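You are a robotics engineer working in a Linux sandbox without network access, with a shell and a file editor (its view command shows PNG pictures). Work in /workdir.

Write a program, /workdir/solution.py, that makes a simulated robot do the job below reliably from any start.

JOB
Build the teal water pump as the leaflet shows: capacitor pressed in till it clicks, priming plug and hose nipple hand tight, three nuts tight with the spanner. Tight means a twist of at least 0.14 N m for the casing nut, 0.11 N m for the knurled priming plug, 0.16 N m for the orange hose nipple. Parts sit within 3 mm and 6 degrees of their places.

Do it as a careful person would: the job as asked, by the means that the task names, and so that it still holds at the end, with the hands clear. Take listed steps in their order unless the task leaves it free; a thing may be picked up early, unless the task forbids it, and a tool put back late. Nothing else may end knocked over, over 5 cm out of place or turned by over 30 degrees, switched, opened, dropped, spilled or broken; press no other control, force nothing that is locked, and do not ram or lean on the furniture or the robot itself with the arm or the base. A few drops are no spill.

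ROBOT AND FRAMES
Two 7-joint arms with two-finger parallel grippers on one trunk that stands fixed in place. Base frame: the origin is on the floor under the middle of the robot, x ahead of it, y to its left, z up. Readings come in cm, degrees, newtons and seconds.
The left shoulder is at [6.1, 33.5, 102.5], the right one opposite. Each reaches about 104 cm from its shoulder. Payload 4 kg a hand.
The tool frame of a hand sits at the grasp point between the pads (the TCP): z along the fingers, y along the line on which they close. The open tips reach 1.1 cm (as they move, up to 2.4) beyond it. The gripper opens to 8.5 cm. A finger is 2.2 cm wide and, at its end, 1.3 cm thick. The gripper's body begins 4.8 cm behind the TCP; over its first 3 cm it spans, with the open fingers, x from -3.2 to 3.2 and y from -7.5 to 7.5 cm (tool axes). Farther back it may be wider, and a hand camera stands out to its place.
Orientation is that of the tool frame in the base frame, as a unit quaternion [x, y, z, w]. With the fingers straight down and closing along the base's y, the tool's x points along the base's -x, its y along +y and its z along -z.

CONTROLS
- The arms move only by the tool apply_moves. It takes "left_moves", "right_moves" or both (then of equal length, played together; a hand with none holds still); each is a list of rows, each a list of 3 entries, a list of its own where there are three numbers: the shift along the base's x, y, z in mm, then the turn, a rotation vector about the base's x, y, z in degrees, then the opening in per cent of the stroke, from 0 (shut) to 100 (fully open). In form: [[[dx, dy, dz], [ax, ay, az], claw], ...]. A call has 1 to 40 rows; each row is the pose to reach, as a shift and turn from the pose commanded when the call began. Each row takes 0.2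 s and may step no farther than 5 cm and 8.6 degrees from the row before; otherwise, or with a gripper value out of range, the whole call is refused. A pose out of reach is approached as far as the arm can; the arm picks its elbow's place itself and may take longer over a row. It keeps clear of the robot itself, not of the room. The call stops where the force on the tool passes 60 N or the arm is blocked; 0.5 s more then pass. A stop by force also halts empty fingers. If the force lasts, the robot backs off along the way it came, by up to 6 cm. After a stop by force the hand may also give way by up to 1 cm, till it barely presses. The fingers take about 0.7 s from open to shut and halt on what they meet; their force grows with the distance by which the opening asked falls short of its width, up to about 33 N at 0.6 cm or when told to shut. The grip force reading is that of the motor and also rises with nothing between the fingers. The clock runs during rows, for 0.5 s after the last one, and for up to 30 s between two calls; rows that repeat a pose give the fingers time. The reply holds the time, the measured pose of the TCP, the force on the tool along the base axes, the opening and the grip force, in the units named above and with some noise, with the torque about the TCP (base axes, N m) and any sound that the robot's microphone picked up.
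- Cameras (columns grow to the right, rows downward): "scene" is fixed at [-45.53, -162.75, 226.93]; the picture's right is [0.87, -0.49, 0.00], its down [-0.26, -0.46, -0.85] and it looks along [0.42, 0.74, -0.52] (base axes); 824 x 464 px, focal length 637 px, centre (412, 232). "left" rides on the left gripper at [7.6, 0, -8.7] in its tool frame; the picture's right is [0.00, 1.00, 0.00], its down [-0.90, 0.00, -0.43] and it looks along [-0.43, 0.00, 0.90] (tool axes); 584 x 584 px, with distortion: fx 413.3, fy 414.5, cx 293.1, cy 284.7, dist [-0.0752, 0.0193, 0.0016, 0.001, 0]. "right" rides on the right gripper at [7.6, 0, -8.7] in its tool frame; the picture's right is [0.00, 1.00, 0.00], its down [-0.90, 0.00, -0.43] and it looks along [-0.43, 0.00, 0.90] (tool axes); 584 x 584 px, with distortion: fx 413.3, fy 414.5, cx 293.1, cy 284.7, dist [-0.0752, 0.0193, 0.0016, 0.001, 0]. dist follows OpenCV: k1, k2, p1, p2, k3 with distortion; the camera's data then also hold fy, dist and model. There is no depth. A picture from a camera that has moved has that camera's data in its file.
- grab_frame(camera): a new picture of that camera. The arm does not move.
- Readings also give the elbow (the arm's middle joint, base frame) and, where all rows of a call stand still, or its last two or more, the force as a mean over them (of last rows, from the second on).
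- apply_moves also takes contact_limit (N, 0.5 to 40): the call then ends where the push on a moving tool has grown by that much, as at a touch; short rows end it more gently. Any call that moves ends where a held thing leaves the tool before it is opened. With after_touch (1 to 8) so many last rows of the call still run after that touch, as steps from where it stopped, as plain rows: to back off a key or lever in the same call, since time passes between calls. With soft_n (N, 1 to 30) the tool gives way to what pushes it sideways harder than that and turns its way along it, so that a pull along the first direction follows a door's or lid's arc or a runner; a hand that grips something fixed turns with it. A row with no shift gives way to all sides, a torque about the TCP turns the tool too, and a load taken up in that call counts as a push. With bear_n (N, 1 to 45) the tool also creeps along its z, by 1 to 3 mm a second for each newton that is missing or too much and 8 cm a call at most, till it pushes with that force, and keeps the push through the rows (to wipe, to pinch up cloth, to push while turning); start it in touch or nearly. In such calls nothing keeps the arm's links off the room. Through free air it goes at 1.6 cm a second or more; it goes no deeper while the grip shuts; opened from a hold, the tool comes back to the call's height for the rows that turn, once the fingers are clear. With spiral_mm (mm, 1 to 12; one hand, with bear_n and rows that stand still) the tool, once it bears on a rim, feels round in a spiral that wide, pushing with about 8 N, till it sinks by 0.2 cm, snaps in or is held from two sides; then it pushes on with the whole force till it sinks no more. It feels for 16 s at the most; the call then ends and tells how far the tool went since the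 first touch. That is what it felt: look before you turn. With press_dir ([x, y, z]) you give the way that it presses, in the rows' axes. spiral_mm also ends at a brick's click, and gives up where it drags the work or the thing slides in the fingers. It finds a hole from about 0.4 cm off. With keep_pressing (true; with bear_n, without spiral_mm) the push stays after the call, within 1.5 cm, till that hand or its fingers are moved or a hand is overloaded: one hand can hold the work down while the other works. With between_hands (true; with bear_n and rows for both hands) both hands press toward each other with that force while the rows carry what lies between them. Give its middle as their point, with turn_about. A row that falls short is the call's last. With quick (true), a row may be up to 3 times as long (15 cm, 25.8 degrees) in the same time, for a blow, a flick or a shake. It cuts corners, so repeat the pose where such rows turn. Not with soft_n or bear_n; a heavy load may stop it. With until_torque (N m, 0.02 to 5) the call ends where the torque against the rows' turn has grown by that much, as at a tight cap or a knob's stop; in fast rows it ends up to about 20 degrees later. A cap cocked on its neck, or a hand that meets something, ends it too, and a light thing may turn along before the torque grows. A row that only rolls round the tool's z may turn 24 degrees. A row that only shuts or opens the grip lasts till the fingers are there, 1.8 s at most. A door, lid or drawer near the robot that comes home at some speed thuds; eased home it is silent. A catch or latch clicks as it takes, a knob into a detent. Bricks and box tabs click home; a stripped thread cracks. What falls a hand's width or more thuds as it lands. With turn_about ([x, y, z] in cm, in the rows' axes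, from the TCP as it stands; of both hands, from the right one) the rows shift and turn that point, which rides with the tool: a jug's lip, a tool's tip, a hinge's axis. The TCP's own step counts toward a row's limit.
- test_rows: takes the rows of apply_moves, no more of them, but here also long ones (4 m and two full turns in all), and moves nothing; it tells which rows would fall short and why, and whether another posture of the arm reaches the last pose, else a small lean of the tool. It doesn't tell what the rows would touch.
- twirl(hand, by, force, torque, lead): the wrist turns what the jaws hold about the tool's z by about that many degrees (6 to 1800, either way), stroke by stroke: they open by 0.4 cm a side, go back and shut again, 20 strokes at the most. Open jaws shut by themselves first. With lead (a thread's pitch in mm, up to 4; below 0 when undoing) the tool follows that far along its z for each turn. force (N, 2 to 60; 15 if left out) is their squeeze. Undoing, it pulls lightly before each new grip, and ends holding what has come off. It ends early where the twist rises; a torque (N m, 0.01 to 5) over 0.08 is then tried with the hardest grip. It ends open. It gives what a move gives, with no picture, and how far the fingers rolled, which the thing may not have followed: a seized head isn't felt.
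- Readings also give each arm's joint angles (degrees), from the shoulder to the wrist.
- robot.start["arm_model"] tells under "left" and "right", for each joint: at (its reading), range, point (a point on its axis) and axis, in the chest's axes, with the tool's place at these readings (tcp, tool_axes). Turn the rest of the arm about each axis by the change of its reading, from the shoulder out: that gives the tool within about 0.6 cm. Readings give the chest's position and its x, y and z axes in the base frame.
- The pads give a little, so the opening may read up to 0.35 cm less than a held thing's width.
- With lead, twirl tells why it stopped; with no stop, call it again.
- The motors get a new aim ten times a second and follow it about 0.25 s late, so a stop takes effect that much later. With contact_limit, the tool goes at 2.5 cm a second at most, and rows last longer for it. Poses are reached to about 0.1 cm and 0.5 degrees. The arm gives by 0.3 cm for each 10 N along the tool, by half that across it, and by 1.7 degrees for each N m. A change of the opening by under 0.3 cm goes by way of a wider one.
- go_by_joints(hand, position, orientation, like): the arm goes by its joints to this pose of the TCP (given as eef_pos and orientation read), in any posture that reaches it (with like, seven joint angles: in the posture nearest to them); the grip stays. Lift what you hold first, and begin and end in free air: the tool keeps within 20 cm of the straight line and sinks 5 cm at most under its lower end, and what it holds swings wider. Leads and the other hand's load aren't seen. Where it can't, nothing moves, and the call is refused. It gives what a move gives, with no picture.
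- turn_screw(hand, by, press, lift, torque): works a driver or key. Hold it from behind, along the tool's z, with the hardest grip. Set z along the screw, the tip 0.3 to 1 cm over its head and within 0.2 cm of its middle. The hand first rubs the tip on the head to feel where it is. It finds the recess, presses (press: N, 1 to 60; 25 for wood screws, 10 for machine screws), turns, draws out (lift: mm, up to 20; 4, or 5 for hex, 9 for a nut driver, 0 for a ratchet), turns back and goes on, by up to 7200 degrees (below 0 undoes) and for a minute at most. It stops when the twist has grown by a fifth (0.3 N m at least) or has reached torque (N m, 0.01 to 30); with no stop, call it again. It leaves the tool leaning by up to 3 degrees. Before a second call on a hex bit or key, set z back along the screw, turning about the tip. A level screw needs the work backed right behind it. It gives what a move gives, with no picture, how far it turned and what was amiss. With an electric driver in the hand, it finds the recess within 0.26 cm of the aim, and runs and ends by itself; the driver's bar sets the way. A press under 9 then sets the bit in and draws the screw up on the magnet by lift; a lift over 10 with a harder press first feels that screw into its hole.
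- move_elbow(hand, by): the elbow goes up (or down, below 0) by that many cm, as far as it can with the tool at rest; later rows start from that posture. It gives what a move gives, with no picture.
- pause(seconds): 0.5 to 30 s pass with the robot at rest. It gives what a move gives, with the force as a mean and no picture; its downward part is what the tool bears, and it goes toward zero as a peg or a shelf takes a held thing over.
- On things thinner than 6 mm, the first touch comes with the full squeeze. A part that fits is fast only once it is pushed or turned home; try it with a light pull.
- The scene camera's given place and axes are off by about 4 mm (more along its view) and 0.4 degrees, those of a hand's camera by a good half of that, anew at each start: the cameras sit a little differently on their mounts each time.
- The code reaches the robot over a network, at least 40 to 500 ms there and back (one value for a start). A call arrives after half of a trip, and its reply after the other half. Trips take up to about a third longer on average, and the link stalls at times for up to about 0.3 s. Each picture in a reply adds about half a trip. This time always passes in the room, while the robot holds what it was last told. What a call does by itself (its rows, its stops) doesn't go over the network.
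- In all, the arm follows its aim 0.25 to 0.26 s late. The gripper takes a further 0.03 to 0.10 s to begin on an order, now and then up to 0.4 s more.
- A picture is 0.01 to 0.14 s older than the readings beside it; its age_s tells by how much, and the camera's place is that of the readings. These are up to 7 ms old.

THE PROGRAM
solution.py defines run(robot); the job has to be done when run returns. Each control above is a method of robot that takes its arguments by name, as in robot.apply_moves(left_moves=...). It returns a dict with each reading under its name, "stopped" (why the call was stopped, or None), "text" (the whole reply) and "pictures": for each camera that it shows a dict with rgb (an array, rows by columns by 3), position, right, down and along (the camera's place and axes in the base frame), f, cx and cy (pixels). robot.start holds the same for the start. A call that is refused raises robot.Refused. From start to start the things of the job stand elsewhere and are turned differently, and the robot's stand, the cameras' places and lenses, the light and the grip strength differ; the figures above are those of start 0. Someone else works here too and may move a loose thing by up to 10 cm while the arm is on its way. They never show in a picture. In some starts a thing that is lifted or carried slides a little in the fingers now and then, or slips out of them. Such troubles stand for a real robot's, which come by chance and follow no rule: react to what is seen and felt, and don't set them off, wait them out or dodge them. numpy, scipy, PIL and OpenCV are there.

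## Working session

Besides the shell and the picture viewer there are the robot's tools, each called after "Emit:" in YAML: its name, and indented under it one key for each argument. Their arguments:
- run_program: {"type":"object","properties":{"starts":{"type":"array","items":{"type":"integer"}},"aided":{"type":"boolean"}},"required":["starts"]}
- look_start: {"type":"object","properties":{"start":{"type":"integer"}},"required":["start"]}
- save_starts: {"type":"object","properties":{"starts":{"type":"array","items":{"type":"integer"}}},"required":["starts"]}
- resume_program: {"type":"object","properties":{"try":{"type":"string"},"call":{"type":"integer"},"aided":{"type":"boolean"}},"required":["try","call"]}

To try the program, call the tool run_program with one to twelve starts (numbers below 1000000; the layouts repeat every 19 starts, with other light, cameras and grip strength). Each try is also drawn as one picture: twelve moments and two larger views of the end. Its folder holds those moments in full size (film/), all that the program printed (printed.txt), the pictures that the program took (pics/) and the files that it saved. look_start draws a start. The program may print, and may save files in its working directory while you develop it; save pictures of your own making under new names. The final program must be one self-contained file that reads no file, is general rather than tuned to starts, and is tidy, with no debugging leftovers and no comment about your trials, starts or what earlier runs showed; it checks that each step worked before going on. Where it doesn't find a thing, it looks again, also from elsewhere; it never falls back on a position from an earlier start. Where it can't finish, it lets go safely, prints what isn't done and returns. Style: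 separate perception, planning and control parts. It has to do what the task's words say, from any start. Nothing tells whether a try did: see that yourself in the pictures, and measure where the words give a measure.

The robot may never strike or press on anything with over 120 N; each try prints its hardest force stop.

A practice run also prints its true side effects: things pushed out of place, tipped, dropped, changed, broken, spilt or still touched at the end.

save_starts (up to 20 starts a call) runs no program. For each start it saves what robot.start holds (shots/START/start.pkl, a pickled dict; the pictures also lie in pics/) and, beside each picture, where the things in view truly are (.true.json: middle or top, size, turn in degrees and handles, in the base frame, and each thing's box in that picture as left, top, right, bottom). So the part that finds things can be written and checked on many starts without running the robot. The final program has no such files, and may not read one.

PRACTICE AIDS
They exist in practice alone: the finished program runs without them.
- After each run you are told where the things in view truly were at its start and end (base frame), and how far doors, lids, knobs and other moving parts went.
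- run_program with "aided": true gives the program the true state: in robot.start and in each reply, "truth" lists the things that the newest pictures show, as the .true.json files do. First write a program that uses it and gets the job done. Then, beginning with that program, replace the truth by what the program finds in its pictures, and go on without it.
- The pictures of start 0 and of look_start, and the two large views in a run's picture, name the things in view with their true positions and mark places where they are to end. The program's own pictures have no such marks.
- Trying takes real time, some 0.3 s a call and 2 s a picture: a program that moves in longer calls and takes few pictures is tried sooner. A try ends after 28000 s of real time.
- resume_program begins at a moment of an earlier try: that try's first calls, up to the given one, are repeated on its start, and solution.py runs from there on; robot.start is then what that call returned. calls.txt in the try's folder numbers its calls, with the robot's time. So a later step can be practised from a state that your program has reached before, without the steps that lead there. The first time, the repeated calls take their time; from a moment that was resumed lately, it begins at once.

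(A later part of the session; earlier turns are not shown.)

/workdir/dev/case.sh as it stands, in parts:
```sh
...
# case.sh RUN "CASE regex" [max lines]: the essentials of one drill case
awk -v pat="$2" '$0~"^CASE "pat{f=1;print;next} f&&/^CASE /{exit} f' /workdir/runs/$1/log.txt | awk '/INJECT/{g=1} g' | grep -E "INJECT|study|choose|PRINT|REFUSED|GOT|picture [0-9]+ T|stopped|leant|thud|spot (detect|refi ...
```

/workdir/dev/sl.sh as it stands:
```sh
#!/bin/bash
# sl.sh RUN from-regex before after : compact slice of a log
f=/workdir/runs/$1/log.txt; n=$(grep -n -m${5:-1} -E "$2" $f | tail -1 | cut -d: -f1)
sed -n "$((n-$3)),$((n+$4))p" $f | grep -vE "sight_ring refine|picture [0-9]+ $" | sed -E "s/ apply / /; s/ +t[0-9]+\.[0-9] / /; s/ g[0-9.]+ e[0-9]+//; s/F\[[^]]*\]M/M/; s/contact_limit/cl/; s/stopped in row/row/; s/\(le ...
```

Emit:
run_program:
  starts: [2,5,9,10,19,23,25,26,27,30,33,35]
  aided: true

```text
start 2: the program ran to its end; ended at 2096 s after 879 calls; force stops 0; side effects: none; picture: runs/030_start2/film.png
truly, at the start (base frame, cm): teal pump housing middle [75.3, 30.2, 81.4], turned -87.0 degrees; pump rotor middle [84.1, 44.6, 82.3], turned -123.0 degrees; pump bearing middle [57.0, 45.9, 75.5], turned -89.0 degrees; end shield middle [70.7, 44.9, 75.3], turned -95.0 degrees; red gasket middle [56.9, 55.1, 76.1], turned -89.0 degrees; shaft seal middle [57.1, 39.9, 75.7], turned -89.0 degrees; brass impeller middle [57.2, 32.9, 75.7], turned -89.0 degrees; teal pump casing middle [80.8, 11.6, 77.1], turned -70.0 degrees; pump capacitor middle [67.7, 3.4, 78.7], turned -90.0 degrees; casing nut middle [61.5, 15.4, 75.5], turned -90.0 degrees; casing nut middle [61.5, 10.9, 75.5], turned -90.0 degrees; knurled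 priming plug middle [67.8, 17.1, 76.1], turned -90.0 degrees; orange hose nipple middle [67.8, 10.7, 77.2], turned -90.0 degrees; left rim clip middle [56.8, -63.0, 74.8], turned to 110.0 degrees (shut 0.0, open 110.0); pump parts board middle [57.0, 45.1, 75.0], turned -89.0 degrees; front guard middle [62.0, -72.0, 76.8], turned -90.0 degrees
truly, at the end (base frame, cm): teal pump housing middle [75.2, 30.2, 81.4], turned -87.0 degrees; pump rotor middle [61.2, 23.2, 76.2], turned -124.0 degrees; pump bearing middle [57.0, 45.9, 75.5], turned -89.0 degrees; end shield middle [74.4, 50.4, 75.3], turned -95.0 degrees; red gasket middle [61.8, 51.5, 75.2], turned -88.0 degrees; shaft seal middle [57.1, 39.9, 75.7], turned -89.0 degrees; brass impeller middle [57.2, 32.9, 75.7], turned -89.0 degrees; teal pump casing middle [80.8, 11.6, 77.1], turned -70.0 degrees; pump capacitor middle [67.4, 3.4, 78.7], turned -91.0 degrees; casing nut middle [61.5, 15.4, 75.5], turned -90.0 degrees; knurled priming plug middle [67.8, 17.1, 76.1], turned -90.0 degrees; orange hose nipple middle [67.8, 10.7, 77.2], turned -90.0 degrees; pump parts board middle [57.0, 45.1, 75.0], turned -89.0 degrees; spanner middle [54.6, 13.6, 75.8], turned -75.0 degrees; spanner rest middle [54.6, 13.6, 74.8], turned -75.0 degrees; nut holder middle [61.5, 10.9, 74.7], turned -90.0 degrees
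truly, parts that move: left rim clip turns from 0 (shut) to 110 (open) degrees: 110 at the start, 110 to 110 on the way, 110 at the end
again: it found no way there; nothing moved
again: it found no way there; nothing moved
again: it found no way there; nothing moved
again: it found no way there; nothing moved
again: it found no way there; nothing moved
again: it found no way there; nothing moved
again: it found no way there; nothing moved
again: it found no way there; nothing moved
again: it found no way there; nothing moved
again: the fingers did not close on it
first: it was not where it had been
first: a place is out of the arm's reach
rss 304 real 3164 calls 870 t 2095.7 cpu 579

start 5: the program ran to its end; ended at 3216 s after 1059 calls; force stops 0; side effects: none; picture: runs/030_start5/film.png
truly, at the start (base frame, cm): teal pump housing middle [75.6, 30.1, 81.4], turned -86.0 degrees; pump rotor middle [82.8, 52.4, 82.3], turned -98.0 degrees; pump bearing middle [58.5, 42.2, 75.5], turned -90.0 degrees; end shield middle [71.8, 44.7, 75.3], turned -90.0 degrees; red gasket middle [58.5, 51.4, 76.1], turned -90.0 degrees; shaft seal middle [58.5, 36.2, 75.7], turned -90.0 degrees; brass impeller middle [58.5, 29.2, 75.7], turned -90.0 degrees; teal pump casing middle [82.4, 14.0, 77.1], turned -81.0 degrees; pump capacitor middle [69.3, 4.0, 78.7], turned -83.0 degrees; casing nut middle [60.2, 10.2, 75.5], turned -85.0 degrees; casing nut middle [60.6, 5.7, 75.5], turned -85.0 degrees; knurled priming plug middle [67.7, 17.6, 76.1], turned -83.0 degrees; orange hose nipple middle [68.5, 11.2, 77.2], turned -83.0 degrees; pump parts board middle [58.5, 41.4, 75.0], turned -90.0 degrees; spanner middle [52.3, 15.2, 75.8], turned -99.0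 degrees; spanner rest middle [52.3, 15.2, 74.8], turned -99.0 degrees
truly, at the end (base frame, cm): teal pump housing middle [75.6, 30.1, 81.4], turned -86.0 degrees; pump rotor middle [62.9, 21.5, 76.2], turned -50.0 degrees; pump bearing middle [58.5, 42.2, 75.5], turned -90.0 degrees; end shield middle [71.3, 45.0, 75.3], turned -102.0 degrees; red gasket middle [57.9, 49.4, 76.1], turned -91.0 degrees; shaft seal middle [58.5, 36.2, 75.7], turned -90.0 degrees; brass impeller middle [58.5, 29.2, 75.7], turned -90.0 degrees; teal pump casing middle [82.4, 14.0, 77.1], turned -81.0 degrees; pump capacitor middle [69.3, 4.0, 78.7], turned -83.0 degrees; casing nut middle [59.8, 14.7, 75.5], turned -85.0 degrees; knurled priming plug middle [67.7, 17.6, 76.1], turned -83.0 degrees; orange hose nipple middle [68.5, 11.2, 77.2], turned -83.0 degrees; pump parts board middle [58.5, 41.4, 75.0], turned -90.0 degrees; spanner middle [52.3, 15.2, 75.8], turned -99.0 degrees; spanner rest middle [52.3, 15.2, 74.8], turned -99.0 degrees; rotor rest middle [82.6, 52.3, 75.3], turned -98.0 degrees
again: the fingers did not close on it
again: a move was cut short
again: it was not where it had been
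again: the fingers met something
again: the rotor is not to be found
again: the rotor is not to be found
again: the rotor is not to be found
again: the rotor is not to be found
again: the rotor is not to be found
again: the rotor is not to be found
again: the rotor is not to be found
again: the rotor is not to be found
rss 324 real 4688 calls 1059 t 3215.6 cpu 1133

start 9: the program ran to its end; ended at 2174 s after 878 calls; force stops 0; side effects: none; picture: runs/030_start9/film.png
truly, at the start (base frame, cm): teal pump housing middle [73.0, 30.4, 81.4], turned -87.0 degrees; pump rotor middle [83.0, 51.7, 82.3], turned -93.0 degrees; pump bearing middle [55.6, 42.2, 75.5], turned -94.0 degrees; end shield middle [71.8, 44.7, 75.3], turned -90.0 degrees; red gasket middle [56.2, 51.4, 76.1], turned -94.0 degrees; shaft seal middle [55.3, 36.2, 75.7], turned -94.0 degrees; brass impeller middle [54.9, 29.2, 75.7], turned -94.0 degrees; teal pump casing middle [80.3, 13.1, 77.1], turned -101.0 degrees; pump capacitor middle [68.8, 6.0, 78.7], turned -83.0 degrees; knurled priming plug middle [67.2, 19.6, 76.1], turned -83.0 degrees; orange hose nipple middle [67.9, 13.3, 77.2], turned -83.0 degrees; pump parts board middle [55.6, 41.4, 75.0], turned -94.0 degrees; left rim clip middle [56.8, -63.0, 74.8], turned to 110.0 degrees (shut 0.0, open 110.0); front guard middle [62.0, -72.0, 76.8], turned -90.0 degrees; black test lead middle [62.4, -29.2, 74.2]; rotor rest middle [83.0, 51.7, 75.3], turned -93.0 degrees
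truly, at the end (base frame, cm): teal pump housing middle [73.0, 30.4, 81.4], turned -87.0 degrees; pump rotor middle [54.8, 22.4, 76.1], turned -127.0 degrees; pump bearing middle [55.7, 42.2, 75.5], turned -94.0 degrees; end shield middle [71.6, 44.6, 75.3], turned -89.0 degrees; red gasket middle [54.6, 49.3, 75.8], turned -77.0 degrees; shaft seal middle [55.3, 36.2, 75.7], turned -94.0 degrees; brass impeller middle [54.7, 29.3, 75.7], turned -93.0 degrees; teal pump casing middle [80.3, 13.1, 77.1], turned -101.0 degrees; pump capacitor middle [69.0, 5.7, 78.7], turned -74.0 degrees; casing nut middle [61.3, 17.1, 75.5], turned -89.0 degrees; knurled priming plug middle [67.3, 19.6, 76.1], turned -48.0 degrees; orange hose nipple middle [68.0, 13.3, 77.2], turned -78.0 degrees; pump parts board middle [55.6, 41.4, 75.0], turned -94.0 degrees; nut holder middle [61.4, 12.6, 74.7], turned -89.0 degrees; rotor rest middle [82.7, 52.1, 75.3], turned -95.0 degrees; spanner middle [54.0, 9.1, 75.8], turned -102.0 degrees
truly, parts that move: left rim clip turns from 0 (shut) to 110 (open) degrees: 110 at the start, 110 to 110 on the way, 110 at the end
again: it found no way there; nothing moved
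again: it found no way there; nothing moved
again: it found no way there; nothing moved
again: it found no way there; nothing moved
again: it found no way there; nothing moved
again: the elbow would swing out too far
again: the elbow would swing out too far
again: the elbow would swing out too far
again: the elbow would swing out too far
again: the fingers did not close on it
again: it was not where it had been
again: the fingers did not close on it
again: it was not where it had been
again: the fingers did not close on it
again: the fingers did not close on it
rss 441 real 3056 calls 873 t 2173.2 cpu 373

start 10: the program ran to its end; ended at 1433 s after 720 calls; force stops 0; side effects: pm impeller was dropped, not set down; pm rotor was dropped, not set down; pm capacitor was dropped, not set down; picture: runs/030_start10/film.png
truly, at the start (base frame, cm): teal pump housing middle [76.6, 29.7, 81.4], turned -90.0 degrees; pump rotor middle [84.5, 49.6, 82.3], turned -118.0 degrees; pump bearing middle [56.9, 42.2, 75.5], turned -98.0 degrees; end shield middle [71.8, 44.7, 75.3], turned -90.0 degrees; red gasket middle [58.2, 51.3, 76.1], turned -98.0 degrees; shaft seal middle [56.1, 36.3, 75.7], turned -98.0 degrees; brass impeller middle [55.1, 29.3, 75.7], turned -98.0 degrees; teal pump casing middle [80.9, 13.5, 77.1], turned -96.0 degrees; pump capacitor middle [68.0, 5.2, 78.7], turned -88.0 degrees; casing nut middle [61.5, 17.2, 75.5], turned -90.0 degrees; casing nut middle [61.5, 12.7, 75.5], turned -90.0 degrees; casing nut middle [61.5, 8.2, 75.5], turned -90.0 degrees; knurled priming plug middle [67.5, 18.9, 76.1], turned -88.0 degrees; orange hose nipple middle [67.7, 12.5, 77.2], turned -88.0 degrees; spanner middle [54.6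, 11.0, 75.8], turned -106.0 degrees; spanner rest middle [54.6, 11.0, 74.8], turned -106.0 degrees
truly, at the end (base frame, cm): teal pump housing middle [76.6, 29.7, 81.4], turned -90.0 degrees; pump rotor middle [83.8, 49.4, 82.3], turned -107.0 degrees; pump bearing middle [58.4, 39.7, 75.5], turned -98.0 degrees; end shield middle [71.6, 44.8, 75.3], turned -90.0 degrees; red gasket middle [57.9, 50.0, 76.1], turned -103.0 degrees; shaft seal middle [56.0, 36.3, 75.7], turned -98.0 degrees; brass impeller middle [55.1, 29.5, 75.7], turned -93.0 degrees; teal pump casing middle [79.4, 16.3, 77.1], turned -98.0 degrees; pump capacitor middle [68.3, 5.1, 78.7], turned -86.0 degrees; casing nut middle [61.5, 17.2, 75.5], turned -90.0 degrees; casing nut middle [69.8, 23.3, 74.3], turned -90.0 degrees; knurled priming plug middle [67.5, 19.0, 76.1], turned -79.0 degrees; orange hose nipple middle [67.7, 12.7, 77.2], turned -84.0 degrees; pump parts board middle [56.7, 41.5, 75.0], turned -98.0 degrees; spanner middle [54.6, 11.0, 75.8], turned -106.0 degrees; nut holder middle [61.5, 12.7, 74.7], turned -90.0 degrees
first: the fingers met something
again: the fingers met something
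again: the fingers did not close on it
again: it was not where it had been
again: the elbow would swing out too far
again: the fingers met something
rss 421 real 2035 calls 720 t 1432.8 cpu 201

start 19: the program ran to its end; ended at 3168 s after 1408 calls; force stops 0; side effects: none; picture: runs/030_start19/film.png
truly, at the start (base frame, cm): teal pump housing middle [74.6, 29.9, 81.4], turned -90.0 degrees; pump rotor middle [80.2, 56.5, 82.3], turned -95.0 degrees; pump bearing middle [57.4, 43.0, 75.5], turned -96.0 degrees; end shield middle [74.0, 43.7, 75.3], turned -87.0 degrees; red gasket middle [58.3, 52.1, 76.1], turned -96.0 degrees; shaft seal middle [56.8, 37.0, 75.7], turned -96.0 degrees; brass impeller middle [56.1, 30.0, 75.7], turned -96.0 degrees; teal pump casing middle [80.5, 14.8, 77.1], turned -101.0 degrees; pump capacitor middle [68.5, 6.2, 78.7], turned -90.0 degrees; casing nut middle [60.9, 19.8, 75.5], turned -82.0 degrees; casing nut middle [61.5, 15.3, 75.5], turned -82.0 degrees; knurled priming plug middle [68.5, 19.9, 76.1], turned -90.0 degrees; orange hose nipple middle [68.5, 13.5, 77.2], turned -90.0 degrees; left rim clip middle [56.8, -63.0, 74.8], turned to 110.0 degrees (shut 0.0, open 110.0); front guard middle [62.0, -72.0, 76.8], turned -90.0 degrees; black test lead middle [62.4, -29.2, 74.2]
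truly, at the end (base frame, cm): teal pump housing middle [69.6, 37.0, 81.4], turned -161.0 degrees; end shield middle [70.3, 34.7, 86.1], turned -161.0 degrees; teal pump casing middle [69.6, 34.3, 89.7], turned -161.0 degrees; knurled priming plug middle [68.7, 24.0, 75.1], turned 107.0 degrees; orange hose nipple middle [68.6, 13.5, 77.2], turned -90.0 degrees; pump parts board middle [57.3, 42.2, 75.0], turned -96.0 degrees; nut holder middle [61.5, 15.3, 74.7], turned -82.0 degrees; spanner middle [55.4, 9.3, 75.8], turned -92.0 degrees; spanner rest middle [55.3, 9.4, 74.8], turned -92.0 degrees; fittings holder middle [68.5, 12.7, 74.9], turned -90.0 degrees; black test lead middle [62.4, -29.2, 74.2]; red test lead middle [62.4, -21.2, 74.2]
truly, parts that move: left rim clip turns from 0 (shut) to 110 (open) degrees: 110 at the start, 110 to 110 on the way, 110 at the end
going over the nuts again: the spanner has shifted in the fingers
screwing in the priming plug: it slipped out of the fingers
screwing in the priming plug: a move was cut short
screwing in the priming plug: the fingers met something
screwing in the priming plug: it found no way there; nothing moved
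screwing in the priming plug: it doesn't take the thread
screwing in the priming plug: it doesn't take the thread
screwing in the priming plug: it doesn't take the thread
screwing in the priming plug: it doesn't take the thread
screwing in the priming plug: it doesn't take the thread
screwing in the priming plug: it doesn't take the thread
screwing in the priming plug: it doesn't take the thread
screwing in the priming plug: it doesn't take the thread
screwing in the priming plug: it doesn't take the thread
screwing in the priming plug: it doesn't take the thread
Stopped (screwing in the priming plug). Not done: screwing in the priming plug; screwing in the hose nipple
rss 428 real 6874 calls 1407 t 3168.0 cpu 198

start 23: the program ran to its end; ended at 2346 s after 903 calls; force stops 0; side effects: none; picture: runs/030_start23/film.png
truly, at the start (base frame, cm): teal pump housing middle [81.0, 30.3, 81.4], turned -84.0 degrees; pump rotor middle [70.9, 56.6, 82.3], turned -71.0 degrees; pump bearing middle [58.6, 40.6, 75.5], turned -88.0 degrees; end shield middle [71.8, 44.7, 75.3], turned -90.0 degrees; red gasket middle [58.4, 49.8, 76.1], turned -88.0 degrees; shaft seal middle [58.8, 34.6, 75.7], turned -88.0 degrees; brass impeller middle [59.0, 27.6, 75.7], turned -88.0 degrees; teal pump casing middle [80.7, 7.4, 77.1], turned -77.0 degrees; pump capacitor middle [67.2, 7.0, 78.7], turned -93.0 degrees; casing nut middle [61.5, 17.2, 75.5], turned -90.0 degrees; casing nut middle [61.5, 12.7, 75.5], turned -90.0 degrees; casing nut middle [61.5, 8.2, 75.5], turned -90.0 degrees; knurled priming plug middle [67.8, 20.7, 76.1], turned -93.0 degrees; orange hose nipple middle [67.5, 14.3, 77.2], turned -93.0 degrees; pump parts board middle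 [58.6, 39.8, 75.0], turned -88.0 degrees; spanner middle [55.4, 8.9, 75.8], turned -95.0 degrees
truly, at the end (base frame, cm): teal pump housing middle [69.7, 37.0, 81.4], turned -153.0 degrees; end shield middle [70.8, 34.8, 86.1], turned -153.0 degrees; teal pump casing middle [70.1, 34.4, 89.7], turned -153.0 degrees; pump capacitor middle [66.9, 42.4, 81.3], turned -156.0 degrees; casing nut middle [61.4, 17.2, 75.5], turned -90.0 degrees; casing nut middle [63.7, 19.0, 74.6], turned -16.0 degrees; knurled priming plug middle [67.8, 20.7, 76.1], turned -93.0 degrees; orange hose nipple middle [67.5, 14.3, 77.2], turned -93.0 degrees; pump parts board middle [58.6, 39.8, 75.0], turned -88.0 degrees; nut holder middle [61.4, 12.7, 74.7], turned -89.0 degrees; spanner middle [55.4, 8.9, 75.8], turned -95.0 degrees; spanner rest middle [55.4, 8.9, 74.8], turned -95.0 degrees; fittings holder middle [67.5, 13.5, 74.9], turned -93.0 degrees; rotor rest middle [70.7, 56.6, 75.3], turned -71.0 degrees; black test lead middle [62.4, -29.2, 74.2]; red test lead middle [62.4, -21.2, 74.2]
running down nut 2: it slipped out of the fingers
running down nut 2: the hand met something on its way
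running down nut 2: the hand met something on its way
running down nut 2: the hand met something on its way
running down nut 2: the hand met something on its way
running down nut 2: the hand met something on its way
running down nut 2: the hand met something on its way
running down nut 2: the hand met something on its way
running down nut 2: the hand met something on its way
running down nut 2: the hand met something on its way
running down nut 2: the hand met something on its way
running down nut 2: the hand met something on its way
running down nut 2: the hand met something on its way
running down nut 2: the hand met something on its way
Stopped (running down nut 2). Not done: running down nut 2; running down nut 3; tightening nut 1; tightening nut 2; tightening nut 3; going over the nuts again; putting the spanner back; screwing in the priming plug; screwing in the hose nipple
rss 429 real 3367 calls 903 t 2345.9 cpu 232

start 25: the program ran to its end; ended at 2541 s after 1194 calls; force stops 0; side effects: none; picture: runs/030_start25/film.png
truly, at the start (base frame, cm): teal pump housing middle [74.5, 31.2, 81.4], turned -88.0 degrees; pump rotor middle [83.6, 49.0, 82.3], turned -63.0 degrees; pump bearing middle [57.4, 44.7, 75.5], turned -89.0 degrees; end shield middle [71.8, 44.7, 75.3], turned -90.0 degrees; red gasket middle [57.1, 53.9, 76.1], turned -89.0 degrees; shaft seal middle [57.5, 38.7, 75.7], turned -89.0 degrees; brass impeller middle [57.7, 31.7, 75.7], turned -89.0 degrees; teal pump casing middle [80.7, 9.4, 77.1], turned -87.0 degrees; pump capacitor middle [68.9, 2.3, 78.7], turned -93.0 degrees; casing nut middle [62.4, 23.0, 75.5], turned -95.0 degrees; casing nut middle [62.0, 18.5, 75.5], turned -95.0 degrees; casing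 nut middle [61.6, 14.0, 75.5], turned -95.0 degrees; orange hose nipple middle [69.3, 9.5, 77.2], turned -93.0 degrees; left rim clip middle [56.8, -63.0, 74.8], turned to 110.0 degrees (shut 0.0, open 110.0); front guard middle [62.0, -72.0, 76.8], turned -90.0 degrees; pump parts board middle [57.4, 43.9, 75.0], turned -89.0 degrees
truly, at the end (base frame, cm): teal pump housing middle [69.9, 37.1, 81.4], turned -155.0 degrees; pump rotor middle [70.5, 35.8, 83.7], turned -148.0 degrees; end shield middle [70.9, 35.0, 86.1], turned -156.0 degrees; brass impeller middle [70.5, 35.8, 89.5], turned -156.0 degrees; teal pump casing middle [70.3, 34.6, 89.7], turned -155.0 degrees; pump capacitor middle [67.3, 42.7, 81.3], turned -160.0 degrees; casing nut middle [64.9, 36.3, 87.9], turned -123.0 degrees; casing nut middle [73.7, 40.4, 87.9], turned -65.0 degrees; casing nut middle [72.8, 30.7, 87.9], turned 174.0 degrees; knurled priming plug middle [67.3, 31.2, 91.9], turned -93.0 degrees; orange hose nipple middle [70.5, 35.8, 94.2], turned -91.0 degrees; spanner middle [53.6, 17.2, 75.8], turned -93.0 degrees; spanner rest middle [53.8, 17.2, 74.8], turned -92.0 degrees; nut holder middle [62.0, 18.5, 74.7], turned -95.0 degrees; pump parts board middle [57.4, 43.9, 75.0], turned -89.0 degrees; fittings holder middle [69.2, 8.6, 74.9], turned -93.0 degrees
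truly, parts that move: left rim clip turns from 0 (shut) to 110 (open) degrees: 110 at the start, 110 to 110 on the way, 110 at the end
going over the nuts again: the stud doesn't show through the ring
going over the nuts again: the ring sticks on the nut
The pump is built.
rss 417 real 6065 calls 1194 t 2541.0 cpu 148

start 26: the program ran to its end; ended at 2069 s after 938 calls; force stops 0; side effects: none; picture: runs/030_start26/film.png
truly, at the start (base frame, cm): teal pump housing middle [75.1, 30.7, 81.4], turned -94.0 degrees; pump rotor middle [84.8, 55.2, 82.3], turned -70.0 degrees; pump bearing middle [56.3, 43.4, 75.5], turned -88.0 degrees; end shield middle [70.5, 45.4, 75.3], turned -87.0 degrees; red gasket middle [56.0, 52.6, 76.1], turned -88.0 degrees; shaft seal middle [56.4, 37.4, 75.7], turned -88.0 degrees; brass impeller middle [56.6, 30.4, 75.7], turned -88.0 degrees; teal pump casing middle [81.2, 14.6, 77.1], turned -107.0 degrees; pump capacitor middle [69.4, 5.3, 78.7], turned -81.0 degrees; casing nut middle [60.7, 17.1, 75.5], turned -86.0 degrees; knurled priming plug middle [67.2, 18.8, 76.1], turned -81.0 degrees; orange hose nipple middle [68.3, 12.5, 77.2], turned -81.0 degrees; pump parts board middle [56.3, 42.6, 75.0], turned -88.0 degrees; left rim clip middle [56.8, -63.0, 74.8], turned to 110.0 degrees (shut 0.0, open 110.0); front guard middle [62.0, -72.0, 76.8], turned -90.0 degrees; black test lead middle [62.4, -29.2, 74.2]
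truly, at the end (base frame, cm): teal pump housing middle [70.5, 37.1, 81.4], turned 178.0 degrees; pump rotor middle [70.5, 35.7, 83.7], turned -174.0 degrees; end shield middle [70.5, 34.7, 86.1], turned 179.0 degrees; brass impeller middle [70.5, 35.7, 89.5], turned 179.0 degrees; teal pump casing middle [69.8, 34.6, 89.6], turned 179.0 degrees; pump capacitor middle [70.7, 43.3, 81.3], turned -172.0 degrees; casing nut middle [65.7, 38.6, 87.9], turned 142.0 degrees; casing nut middle [75.4, 38.3, 87.9], turned -163.0 degrees; casing nut middle [70.3, 30.1, 87.9], turned 66.0 degrees; knurled priming plug middle [65.6, 33.0, 91.9], turned -106.0 degrees; orange hose nipple middle [70.5, 35.7, 94.2], turned -104.0 degrees; pump parts board middle [56.3, 42.5, 75.0], turned -88.0 degrees; spanner middle [54.2, 11.3, 75.8], turned -81.0 degrees; spanner rest middle [54.1, 11.3, 74.8], turned -81.0 degrees; nut holder middle [61.1, 12.6, 74.7], turned -86.0 degrees; fittings holder middle [68.3, 11.8, 74.9], turned -80.0 degrees
truly, parts that move: left rim clip turns from 0 (shut) to 110 (open) degrees: 110 at the start, 110 to 110 on the way, 110 at the end
The pump is built.
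rss 431 real 5217 calls 938 t 2068.8 cpu 127

start 27: the program ran to its end; ended at 2749 s after 1214 calls; force stops 0; side effects: none; picture: runs/030_start27/film.png
truly, at the start (base frame, cm): teal pump housing middle [76.1, 30.5, 81.4], turned -95.0 degrees; pump rotor middle [85.3, 50.4, 82.3], turned -107.0 degrees; pump bearing middle [55.5, 40.8, 75.5], turned -94.0 degrees; end shield middle [71.3, 48.5, 75.3], turned -113.0 degrees; red gasket middle [56.2, 49.9, 76.1], turned -94.0 degrees; shaft seal middle [55.1, 34.8, 75.7], turned -94.0 degrees; brass impeller middle [54.6, 27.8, 75.7], turned -94.0 degrees; teal pump casing middle [80.7, 10.1, 77.1], turned -82.0 degrees; pump capacitor middle [69.7, 4.1, 78.7], turned -83.0 degrees; casing nut middle [62.0, 18.8, 75.5], turned -91.0 degrees; casing nut middle [61.9, 9.8, 75.5], turned -91.0 degrees; knurled priming plug middle [68.1, 17.7, 76.1], turned -83.0 degrees; orange hose nipple middle [68.9, 11.4, 77.2], turned -83.0 degrees; pump parts board middle [55.5, 40.0, 75.0], turned -94.0 degrees; spanner middle [56.3, 4.7, 75.8], turned -92.0 degrees; spanner rest middle [56.3, 4.7, 74.8], turned -92.0 degrees
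truly, at the end (base frame, cm): end shield middle [74.3, 21.0, 79.5], turned -134.0 degrees; teal pump casing middle [76.4, 18.0, 79.5], turned -134.0 degrees; orange hose nipple middle [67.4, 10.9, 77.2], turned -77.0 degrees; pump parts board middle [55.5, 40.0, 75.0], turned -94.0 degrees; nut holder middle [61.9, 14.3, 74.7], turned -90.0 degrees; spanner middle [56.4, 4.7, 75.8], turned -92.0 degrees; fittings holder middle [67.6, 10.2, 74.9], turned -77.0 degrees; spanner rest middle [56.3, 4.5, 74.8], turned -92.0 degrees; black test lead middle [62.4, -29.2, 74.2]; red test lead middle [62.4, -21.2, 74.2]
tightening nut 2: the spanner has shifted in the fingers
tightening nut 3: the spanner has shifted in the fingers
tightening nut 3: the ring sticks on the nut
tightening nut 3: the pump is not to be found
tightening nut 3: the pump is not to be found
tightening nut 3: the pump is not to be found
tightening nut 3: the pump is not to be found
tightening nut 3: the pump is not to be found
tightening nut 3: the pump is not to be found
tightening nut 3: the pump is not to be found
tightening nut 3: the pump is not to be found
tightening nut 3: the pump is not to be found
tightening nut 3: the pump is not to be found
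tightening nut 3: the pump is not to be found
tightening nut 3: the pump is not to be found
Stopped (tightening nut 3). Not done: tightening nut 3; going over the nuts again; putting the spanner back; screwing in the priming plug; screwing in the hose nipple
rss 431 real 6205 calls 1214 t 2748.4 cpu 172

start 30: the program ran to its end; ended at 1833 s after 791 calls; force stops 0; side effects: none; picture: runs/030_start30/film.png
truly, at the start (base frame, cm): teal pump housing middle [75.7, 29.9, 81.4], turned -88.0 degrees; pump rotor middle [85.0, 55.0, 82.3], turned -98.0 degrees; pump bearing middle [58.0, 46.8, 75.5], turned -90.0 degrees; end shield middle [73.0, 44.1, 75.3], turned -93.0 degrees; red gasket middle [58.0, 56.0, 76.1], turned -90.0 degrees; shaft seal middle [58.0, 40.8, 75.7], turned -90.0 degrees; brass impeller middle [58.0, 33.8, 75.7], turned -90.0 degrees; teal pump casing middle [81.6, 14.4, 77.1], turned -99.0 degrees; pump capacitor middle [68.9, 4.3, 78.7], turned -87.0 degrees; casing nut middle [61.9, 14.1, 75.5], turned -91.0 degrees; casing nut middle [61.8, 9.6, 75.5], turned -91.0 degrees; casing nut middle [61.7, 5.1, 75.5], turned -91.0 degrees; knurled priming plug middle [68.2, 18.0, 76.1], turned -87.0 degrees; orange hose nipple middle [68.5, 11.6, 77.2], turned -87.0 degrees; pump parts board middle [58.0, 46.0, 75.0], turned -90.0 degrees; red test lead middle [62.4, -5.2, 74.2]
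truly, at the end (base frame, cm): teal pump housing middle [70.5, 37.0, 81.4], turned -175.0 degrees; pump rotor middle [70.6, 35.6, 83.7], turned 179.0 degrees; brass impeller middle [70.6, 35.6, 89.5], turned -174.0 degrees; teal pump casing middle [69.9, 34.5, 89.7], turned -176.0 degrees; pump capacitor middle [70.0, 43.2, 81.3], turned -173.0 degrees; casing nut middle [71.1, 30.0, 87.9], turned 154.0 degrees; casing nut middle [75.2, 38.8, 87.9], turned -89.0 degrees; casing nut middle [65.5, 38.0, 87.9], turned -145.0 degrees; knurled priming plug middle [66.0, 32.5, 91.9], turned -106.0 degrees; orange hose nipple middle [70.6, 35.6, 94.2], turned -106.0 degrees; spanner middle [54.6, 20.5, 75.8], turned -91.0 degrees; spanner rest middle [54.6, 20.4, 74.8], turned -91.0 degrees; pump parts board middle [58.0, 46.0, 75.0], turned -90.0 degrees; nut holder middle [61.8, 9.6, 74.7], turned -91.0 degrees; fittings holder middle [68.5, 10.9, 74.9], turned -87.0 degrees; black test lead middle [62.4, -29.2, 74.2]
The pump is built.
rss 418 real 4337 calls 791 t 1833.2 cpu 124

start 33: the program ran to its end; ended at 2198 s after 935 calls; force stops 0; side effects: none; picture: runs/030_start33/film.png
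truly, at the start (base frame, cm): teal pump housing middle [74.2, 30.6, 81.4], turned -93.0 degrees; pump rotor middle [81.2, 56.4, 82.3], turned -81.0 degrees; pump bearing middle [54.8, 40.5, 75.5], turned -90.0 degrees; end shield middle [77.1, 44.7, 75.3], turned -88.0 degrees; red gasket middle [54.7, 49.7, 76.1], turned -90.0 degrees; shaft seal middle [54.8, 34.5, 75.7], turned -90.0 degrees; brass impeller middle [54.9, 27.5, 75.7], turned -90.0 degrees; teal pump casing middle [80.3, 8.5, 77.1], turned -68.0 degrees; pump capacitor middle [67.7, 5.6, 78.7], turned -94.0 degrees; casing nut middle [60.8, 17.9, 75.5], turned -99.0 degrees; casing nut middle [60.1, 13.4, 75.5], turned -99.0 degrees; casing nut middle [59.4, 9.0, 75.5], turned -99.0 degrees; knurled priming plug middle [68.6, 19.3, 76.1], turned -94.0 degrees; orange hose nipple middle [68.2, 12.9, 77.2], turned -94.0 degrees; pump parts board middle [54.8, 39.7, 75.0], turned -90.0 degrees; spanner middle [54.3, 9.6, 75.8], turned -87.0 degrees
truly, at the end (base frame, cm): teal pump housing middle [69.8, 36.7, 81.4], turned -155.0 degrees; pump rotor middle [70.4, 35.4, 83.7], turned -150.0 degrees; end shield middle [70.8, 34.5, 86.1], turned -155.0 degrees; brass impeller middle [70.3, 35.4, 89.5], turned -154.0 degrees; teal pump casing middle [70.2, 34.1, 89.6], turned -156.0 degrees; pump capacitor middle [67.2, 42.3, 81.3], turned -160.0 degrees; casing nut middle [64.8, 35.9, 87.9], turned 163.0 degrees; casing nut middle [72.7, 30.3, 87.9], turned 90.0 degrees; casing nut middle [73.6, 39.9, 87.9], turned -134.0 degrees; knurled priming plug middle [67.2, 30.8, 91.9], turned -94.0 degrees; orange hose nipple middle [70.5, 35.4, 94.2], turned -91.0 degrees; pump parts board middle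 [54.8, 39.7, 75.0], turned -90.0 degrees; nut holder middle [60.1, 13.4, 74.7], turned -99.0 degrees; spanner middle [54.1, 9.6, 75.8], turned -88.0 degrees; spanner rest middle [54.3, 9.6, 74.8], turned -87.0 degrees; fittings holder middle [68.1, 12.0, 74.9], turned -94.0 degrees
The pump is built.
rss 429 real 5416 calls 935 t 2197.6 cpu 127

start 35: the program ran to its end; ended at 2538 s after 1298 calls; force stops 0; side effects: none; picture: runs/030_start35/film.png
truly, at the start (base frame, cm): teal pump housing middle [76.0, 30.7, 81.4], turned -86.0 degrees; pump rotor middle [83.3, 46.7, 82.3], turned -98.0 degrees; pump bearing middle [57.5, 42.9, 75.5], turned -88.0 degrees; end shield middle [71.8, 44.7, 75.3], turned -90.0 degrees; red gasket middle [57.3, 52.1, 76.1], turned -88.0 degrees; shaft seal middle [57.7, 36.9, 75.7], turned -88.0 degrees; brass impeller middle [57.9, 29.9, 75.7], turned -88.0 degrees; teal pump casing middle [82.9, 11.0, 77.1], turned -80.0 degrees; pump capacitor middle [69.9, 2.8, 78.7], turned -91.0 degrees; casing nut middle [63.2, 16.1, 75.5], turned -91.0 degrees; casing nut middle [63.1, 11.6, 75.5], turned -91.0 degrees; knurled priming plug middle [70.3, 16.5, 76.1], turned -91.0 degrees; orange hose nipple middle [70.1, 10.1, 77.2], turned -91.0 degrees; left rim clip middle [56.8, -63.0, 74.8], turned to 110.0 degrees (shut 0.0, open 110.0); pump parts board middle [57.6, 42.1, 75.0], turned -88.0 degrees; front guard middle [62.0, -72.0, 76.8], turned -90.0 degrees
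truly, at the end (base frame, cm): teal pump housing middle [69.8, 36.8, 81.4], turned -152.0 degrees; pump rotor middle [70.5, 35.5, 83.7], turned -157.0 degrees; brass impeller middle [70.5, 35.5, 89.5], turned -151.0 degrees; teal pump casing middle [70.4, 34.2, 89.6], turned -152.0 degrees; pump capacitor middle [67.0, 42.2, 81.3], turned -155.0 degrees; casing nut middle [73.1, 30.5, 87.9], turned 90.0 degrees; casing nut middle [73.5, 40.2, 87.9], turned -128.0 degrees; casing nut middle [64.9, 35.7, 87.9], turned 167.0 degrees; knurled priming plug middle [67.6, 30.8, 91.9], turned -89.0 degrees; orange hose nipple middle [70.6, 35.5, 94.2], turned -87.0 degrees; pump parts board middle [57.6, 42.1, 75.0], turned -88.0 degrees; spanner middle [56.0, 8.9, 75.8], turned -88.0 degrees; nut holder middle [63.1, 11.6, 74.7], turned -91.0 degrees; spanner rest middle [56.0, 9.0, 74.8], turned -88.0 degrees; fittings holder middle [70.1, 9.3, 74.9], turned -91.0 degrees; black test lead middle [62.4, -29.2, 74.2]
truly, parts that move: left rim clip turns from 0 (shut) to 110 (open) degrees: 110 at the start, 110 to 110 on the way, 110 at the end
tightening nut 1: the spanner has shifted in the fingers
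tightening nut 1: the spanner has shifted in the fingers
The pump is built.
rss 412 real 6425 calls 1298 t 2537.9 cpu 151
```

```bash
cd /workdir; for s in 19 25 26 27 30 33 35; do echo "== $s"; grep -E "^STEP (9|12|15|16|17|18)|TURNED|STROKES" runs/030_start$s/log.txt | sed -E 's/ +/ /g; s/np.float64//g' | cut -c1-110 | awk '/STROKES/{printf "S%s ",$3; next} /TURNED/{last=$0; next} {printf "[%s c%s r%s] ",$2,$(NF-5),$(NF-2)} END{print "\n" last}'; done
```

```text
== 19
[9 c352 r1294] S38 S35 S37 [12 c575 r3324] [15 c837 r4817] [16 c926 r5157] [17 c938 r5201] 
 tighten TURNED [72.0, 154.5, 9.0, 9.0, 4.5] call 926 real 5157
== 25
[9 c346 r1179] S37 S37 S36 [12 c553 r3189] [15 c722 r3927] [16 c1093 r5320] [17 c1102 r5351] [18 c1147 r5697] 
 tighten TURNED [9.0, 22.5, 42.0, 57.0, 12.0, 76.5, 6.0, 10.5] call 1093 real 5320
== 26
[9 c326 r1104] S37 S37 S37 [12 c522 r2918] [15 c792 r4261] [16 c835 r4452] [17 c847 r4488] [18 c888 r4836] 
 tighten TURNED [127.5, 85.5, 43.5, 9.0, 9.0] call 835 real 4452
== 27
[9 c351 r1281] S37 S36 S36 [12 c552 r3311] 
 tighten TURNED [13.5, 96.0] call 782 real 4701
== 30
[9 c333 r1119] S37 S37 S36 [12 c525 r2848] [15 c647 r3323] [16 c698 r3533] [17 c707 r3570] [18 c750 r3964] 
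 tighten TURNED [6.0, 6.0, 37.5, 6.0, 7.5] call 698 real 3533
== 33
[9 c325 r1155] S37 S37 S37 [12 c526 r3012] [15 c784 r4446] [16 c835 r4661] [17 c847 r4704] [18 c889 r5053] 
 tighten TURNED [82.5, 100.5, 58.5, 9.0, 6.0] call 835 real 4661
== 35
[9 c332 r1121] S38 S37 S36 [12 c535 r2881] [15 c1141 r5479] [16 c1199 r5699] [17 c1211 r5736] [18 c1255 r6067] 
 tighten TURNED [121.5, 99.0, 87.0, 7.5, 12.0] call 1199 real 5699
```

```bash
cd /workdir; W=190 dev/sl.sh 030_start27 "ring sticks" 75 12
```

```text
 f14.16
#841 [4] [0.0,0.0,-1.3] r0.0 c0 -> [57.35,35.22,90.06] y10.7 l0.4 M[2.13,-0.04,-0.41] T[0.02,-0.09,-0.04] w1.37  f14.05
#842 [4] [0.6,-0.0,-1.3] r0.0 c0 -> [57.38,35.18,89.95] y10.8 l0.5 M[0.93,-0.29,-0.68] T[0.0,-0.04,0.0] w1.37  f13.93
#843 [4] [0.0,-0.0,-1.3] r0.0 c0 -> [57.38,35.18,89.92] y10.8 l0.6 M[0.23,-0.2,-0.85] T[0.0,-0.01,-0.02] w1.37  f13.88
#844 [4] [0.0,-0.0,-1.3] r0.0 c0 -> [57.4,35.2,89.79] y10.8 l0.5 M[0.44,0.03,-0.64] T[-0.01,-0.05,0.03] w1.37  f13.77 f13.77
#845 [4] [-0.6,3.9,0.0] r3.0 c0 -> [57.32,35.55,89.68] y7.9 l0.7 M[-2.48,0.41,-0.38] T[0.02,0.03,0.02] w1.37  t-0.037
#846 [4] [-0.4,3.9,0.0] r3.0 c0 -> [57.27,36.0,89.68] y4.7 l0.6 M[-0.4,-0.44,-0.43] T[-0.02,-0.03,-0.08] w1.37  t-0.050
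#847 [4] [-0.2,3.9,0.0] r3.0 c0 -> [57.25,36.38,89.75] y1.7 l0.6 M[-0.46,0.05,-1.76] T[-0.02,0.04,-0.05] w1.37  t-0.055
#848 [4] [-0.0,3.9,0.0] r3.0 c0 -> [57.27,36.77,89.75] y-1.1 l0.6 M[-2.39,-0.92,-0.37] T[0.01,0.02,-0.08] w1.37  t-0.007
#849 [4] [0.2,3.9,0.0] r3.0 c0 -> [57.29,37.18,89.74] y-4.2 l0.7 M[-2.58,-0.99,0.06] T[0.01,0.03,-0.14] w1.37  t-0.051
#850 [4] [0.4,3.9,0.0] r3.0 c0 -> [57.32,37.59,89.75] y-7.5 l0.6 M[-3.2,-0.63,-0.02] T[-0.02,0.04,-0.09] w1.37  t-0.012
#851 [4] [0.6,3.9,0.0] r3.0 c0 -> [57.39,38.01,89.71] y-10.4 l0.6 M[-1.78,-1.36,-0.18] T[-0.06,-0.04,-0.15] w1.37  t-0.025
#852 [4] [0.8,3.8,0.0] r3.0 c0 -> [57.47,38.35,89.69] y-13.3 l0.5 M[-1.16,-1.66,-0.29] T[-0.05,0.0,-0.11] w1.37  t0.031
#853 [4] [1.0,3.8,0.0] r3.0 c0 -> [57.56,38.73,89.67] y-16.2 l0.5 M[0.16,-1.4,-0.4] T[-0.04,-0.01,-0.03] w1.37  t0.067
#854 [4] [1.2,3.7,0.0] r3.0 c0 -> [57.67,39.08,89.69] y-19.2 l0.6 M[2.05,-1.66,-1.53] T[-0.08,-0.01,0.03] w1.37  t0.097
#855 [4] [0.7,1.8,0.0] r1.5 c0 -> [57.73,39.29,89.67] y-20.6 l0.5 M[-0.22,-1.02,-0.24] T[-0.03,-0.05,0.04] w1.37  t0.117
#856 [4] [0.7,1.8,0.0] r1.5 c0 -> [57.8,39.46,89.66] y-22.3 l0.6 M[-0.83,0.84,0.67] T[-0.02,-0.04,0.15] w1.37  t0.115
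#857 [4] [0.8,1.8,0.0] r1.5 c0 -> [57.87,39.61,89.65] y-23.5 l0.5 M[-2.56,0.98,0.91] T[-0.09,-0.04,0.13] w1.37  t0.139
#858 [4] [0.8,1.8,0.0] r1.5 c0 -> [57.94,39.8,89.61] y-25.0 l0.5 M[-1.2,-0.33,-0.31] T[-0.06,0.02,0.06] w1.37  t0.121
#859 [4] [0.9,1.8,0.0] r1.5 c0 -> [58.04,39.99,89.63] y-26.8 l0.5 M[-0.47,-0.58,-0.5] T[-0.1,0.03,0.13] w1.37  t0.185
#860 [4] [0.9,1.7,0.0] r1.5 c0 -> [58.14,40.16,89.61] y-28.1 l0.5 M[-0.66,-0.35,-0.4] T[-0.13,0.02,0.07] w1.37  t0.117
#861 [4] [1.0,1.7,0.0] r1.5 c0 -> [58.22,40.35,89.6] y-29.8 l0.3 M[-0.56,-0.81,-0.44] T[-0.06,0.03,0.1] w1.37  t0.174
#862 [4] [1.0,1.7,0.0] r1.5 c0 -> [58.33,40.52,89.62] y-31.3 l0.6 M[-0.83,-1.89,-1.86] T[-0.11,0.11,0.05] w1.37  t0.204
#863 [4] [1.0,1.7,0.0] r1.5 c0 -> [58.43,40.7,89.59] y-32.9 l0.5 M[-1.03,-2.47,-1.24] T[-0.18,0.06,0.01] w1.37  t0.208
#864 [4] [1.1,1.6,0.0] r1.5 c0 -> [58.55,40.87,89.62] y-34.3 l0.7 M[0.65,-2.31,-2.67] T[-0.07,0.1,0.08] w1.37  t0.195
#865 [4] [1.1,1.6,0.0] r1.5 c0 -> [58.65,41.0,89.64] y-35.6 l0.8 M[-2.39,-0.95,-1.82] T[-0.06,0.07,0.14] w1.37  t0.303
#866 pause -> [58.66,41.0,89.65] y-35.6 l0.8 M[-2.63,-0.94,-2.21] T[-0.01,0.06,0.1] w1.37  t0.273
#867 [4] [-3.1,-4.7,0.0] r4.3 c0 -> [58.41,40.59,89.73] y-31.7 l0.7 M[-2.05,1.53,-0.86] T[0.02,-0.02,0.04] w1.37 
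    pull True
#868 [4] [-0.6,0.5,-0.0] r0.0 c0 -> [58.35,40.57,89.61] y-31.8 l0.5 M[1.1,0.08,-0.19] T[-0.04,-0.07,0.03] w1.37  f13.59
#869 [12] [0.0,0.0,15.9] r0.0 c0 {'cl': 2.5} -> [58.35,40.59,90.07] y-31.8 l0.6 F[1.1,-0.6,0.3] T[-0.01,-0.02,0.02] w1.37 row 5 : the force on the tool changed by as much as was asked; CMD=L
#870 [1] [-0.0,-0.0,-1.0] r0.0 c0 -> [58.36,40.59,89.93] y-31.8 l0.7 F[0.4,0.0,-1.2] T[-0.02,-0.02,0.04] w1.37 
#871 [4] [-1.3,-2.3,0.0] r2.0 c0 -> [58.24,40.37,89.9] y-29.5 l0.6 M[-0.29,-0.97,-0.88] T[0.01,0.0,-0.06] w1.37  f13.86
#872 [10] [0.0,0.0,13.2] r0.0 c0 {'cl': 2.5} -> [58.24,40.35,89.98] y-29.5 l0.6 F[-0.1,0.1,0.4] T[-0.01,-0.02,-0.01] w1.37 row 3 : the force on the tool changed by as much as was asked; CMD=
#873 [1] [-0.0,-0.0,-1.0] r0.0 c0 -> [58.23,40.32,89.82] y-29.4 l0.7 F[0.8,-0.2,-0.7] T[-0.01,-0.03,0.03] w1.37 
#874 [4] [-1.3,-2.3,0.0] r2.0 c0 -> [58.12,40.14,89.86] y-27.7 l0.8 M[0.96,0.03,-1.7] T[0.06,0.06,-0.05] w1.37  f13.80
#875 [11] [0.0,0.0,13.8] r0.0 c0 {'cl': 2.5} -> [58.14,40.13,89.98] y-27.7 l0.6 F[-0.7,-0.4,0.4] T[-0.03,0.0,-0.06] w1.37 row 3 : the force on the tool changed by as much as was asked; CMD=L
#876 [1] [-0.0,-0.0,-1.0] r0.0 c0 -> [58.1,40.13,89.88] y-27.5 l0.2 F[-0.6,1.9,2.5] T[-0.08,-0.17,-0.01] w1.37 
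#877 [4] [-1.2,-2.4,0.0] r2.0 c0 -> [57.98,39.86,89.8] y-25.3 l0.2 M[1.05,2.34,1.02] T[0.0,-0.14,0.03] w1.37 
#878 [4] [0.3,0.7,0.0] r0.0 c0 -> [57.98,39.87,89.8] y-25.4 l0.2 M[2.69,1.07,-0.22] T[-0.01,-0.07,0.05] w1.37 
#879 [4] [0.8,0.3,-0.0] r0.0 c0 -> [58.0,39.91,89.8] y-25.7 l0.3 M[-0.3,-0.34,0.67] T[-0.08,-0.05,-0.14] w1.37  f13.80
#880 [11] [0.0,0.0,13.8] r0.0 c0 {'cl': 2.5} -> [58.03,39.92,89.84] y-25.8 l0.6 F[-0.7,-0.7,-0.5] T[-0.02,-0.01,-0.09] w1.37 row 3 : the force on the tool changed by as much as was asked; CM
#881 [1] [-0.0,-0.0,-1.0] r0.0 c0 -> [58.02,39.91,89.79] y-25.7 l0.5 F[-1.6,-1.7,1.5] T[-0.09,0.0,-0.19] w1.37 
#882 [4] [-1.1,-2.4,0.0] r2.0 c0 -> [57.9,39.67,89.76] y-23.5 l0.5 M[-1.05,-0.23,0.34] T[0.0,-0.07,-0.15] w1.37 
PRINT tightening nut 3: the ring sticks on the nut
#883 [3] [0.0,0.0,40.0] r0.0 c0 -> [57.81,39.61,92.47] y-23.4 l1.8 F[3.5,-1.1,-19.5] T[0.1,0.21,-0.04] w1.37 
#884 [2] [0.0,0.0,44.4] r0.0 c0 -> [57.85,39.7,97.59] y-23.4 l1.5 F[2.6,-2.4,-17.9] T[-0.03,0.15,-0.02] w1.37 
#885 go_by -> [56.32,4.9,96.93] y87.8 l0.8 F[0.6,0.2,-0.2] T[0.0,0.0,-0.02] w1.37 
#886 [34] [0.0,0.0,-165.4] r0.0 c0 {'cl': 12} -> [56.4,4.66,80.64] y87.8 l0.7 F[-0.6,-1.4,4.5] T[0.28,0.0,0.03] w1.37 
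#888 picture 100 T housing [70.4,23.9,81.4] y-134.0 t86; rotor [72.4,22.5,80.2] y-134.0 t86; bearing [73.8,21.1,80.4] y-134.0 t86; shield [74.3,21.0,79.5] y-134.0 t86; gasket [74.3,20.6,80.5
    check_hold in_hand spanner (56.70,11.73,75.90) y-92.3 l0.2 change p[ 0.44 -0.01 -2.71] r[ 0.  -0.2  0.2] s0.28
#889 [4] [0.1,4.2,8.9] r0.3 c0 -> [56.45,5.25,81.24] y87.8 l0.9 M[-0.13,0.29,-0.62] T[0.03,0.01,0.03] w1.37 
#890 [4] [-0.7,0.3,0.1] r0.0 c0 -> [56.36,5.28,81.32] y87.8 l0.9 M[0.05,-0.04,-0.6] T[-0.01,0.01,-0.01] w1.37 
#891 [12] [-0.0,-0.0,-12.0] r0.0 c0 {'cl': 5} -> [56.29,5.31,80.45] y87.7 l0.7 F[0.3,1.0,-0.4] T[0.0,-0.01,0.01] w1.37 row 12 : the force on the tool changed by as much as was asked; CMD=LIN
#892 [2] [0.0,0.0,0.0] r0.0 c24 -> [56.2,5.36,80.48] y87.7 l0.9 M[-0.16,0.01,-0.21] T[-0.01,0.04,0.0] w2.09 
#893 [3] [0.0,0.0,40.0] r0.0 c24 -> [56.32,5.46,84.52] y87.7 l0.9 F[1.0,0.4,-0.1] T[-0.02,0.02,0.01] w2.09 
    fetch choose_grasp (np.float64(87.61142073228712), 0.0)
```

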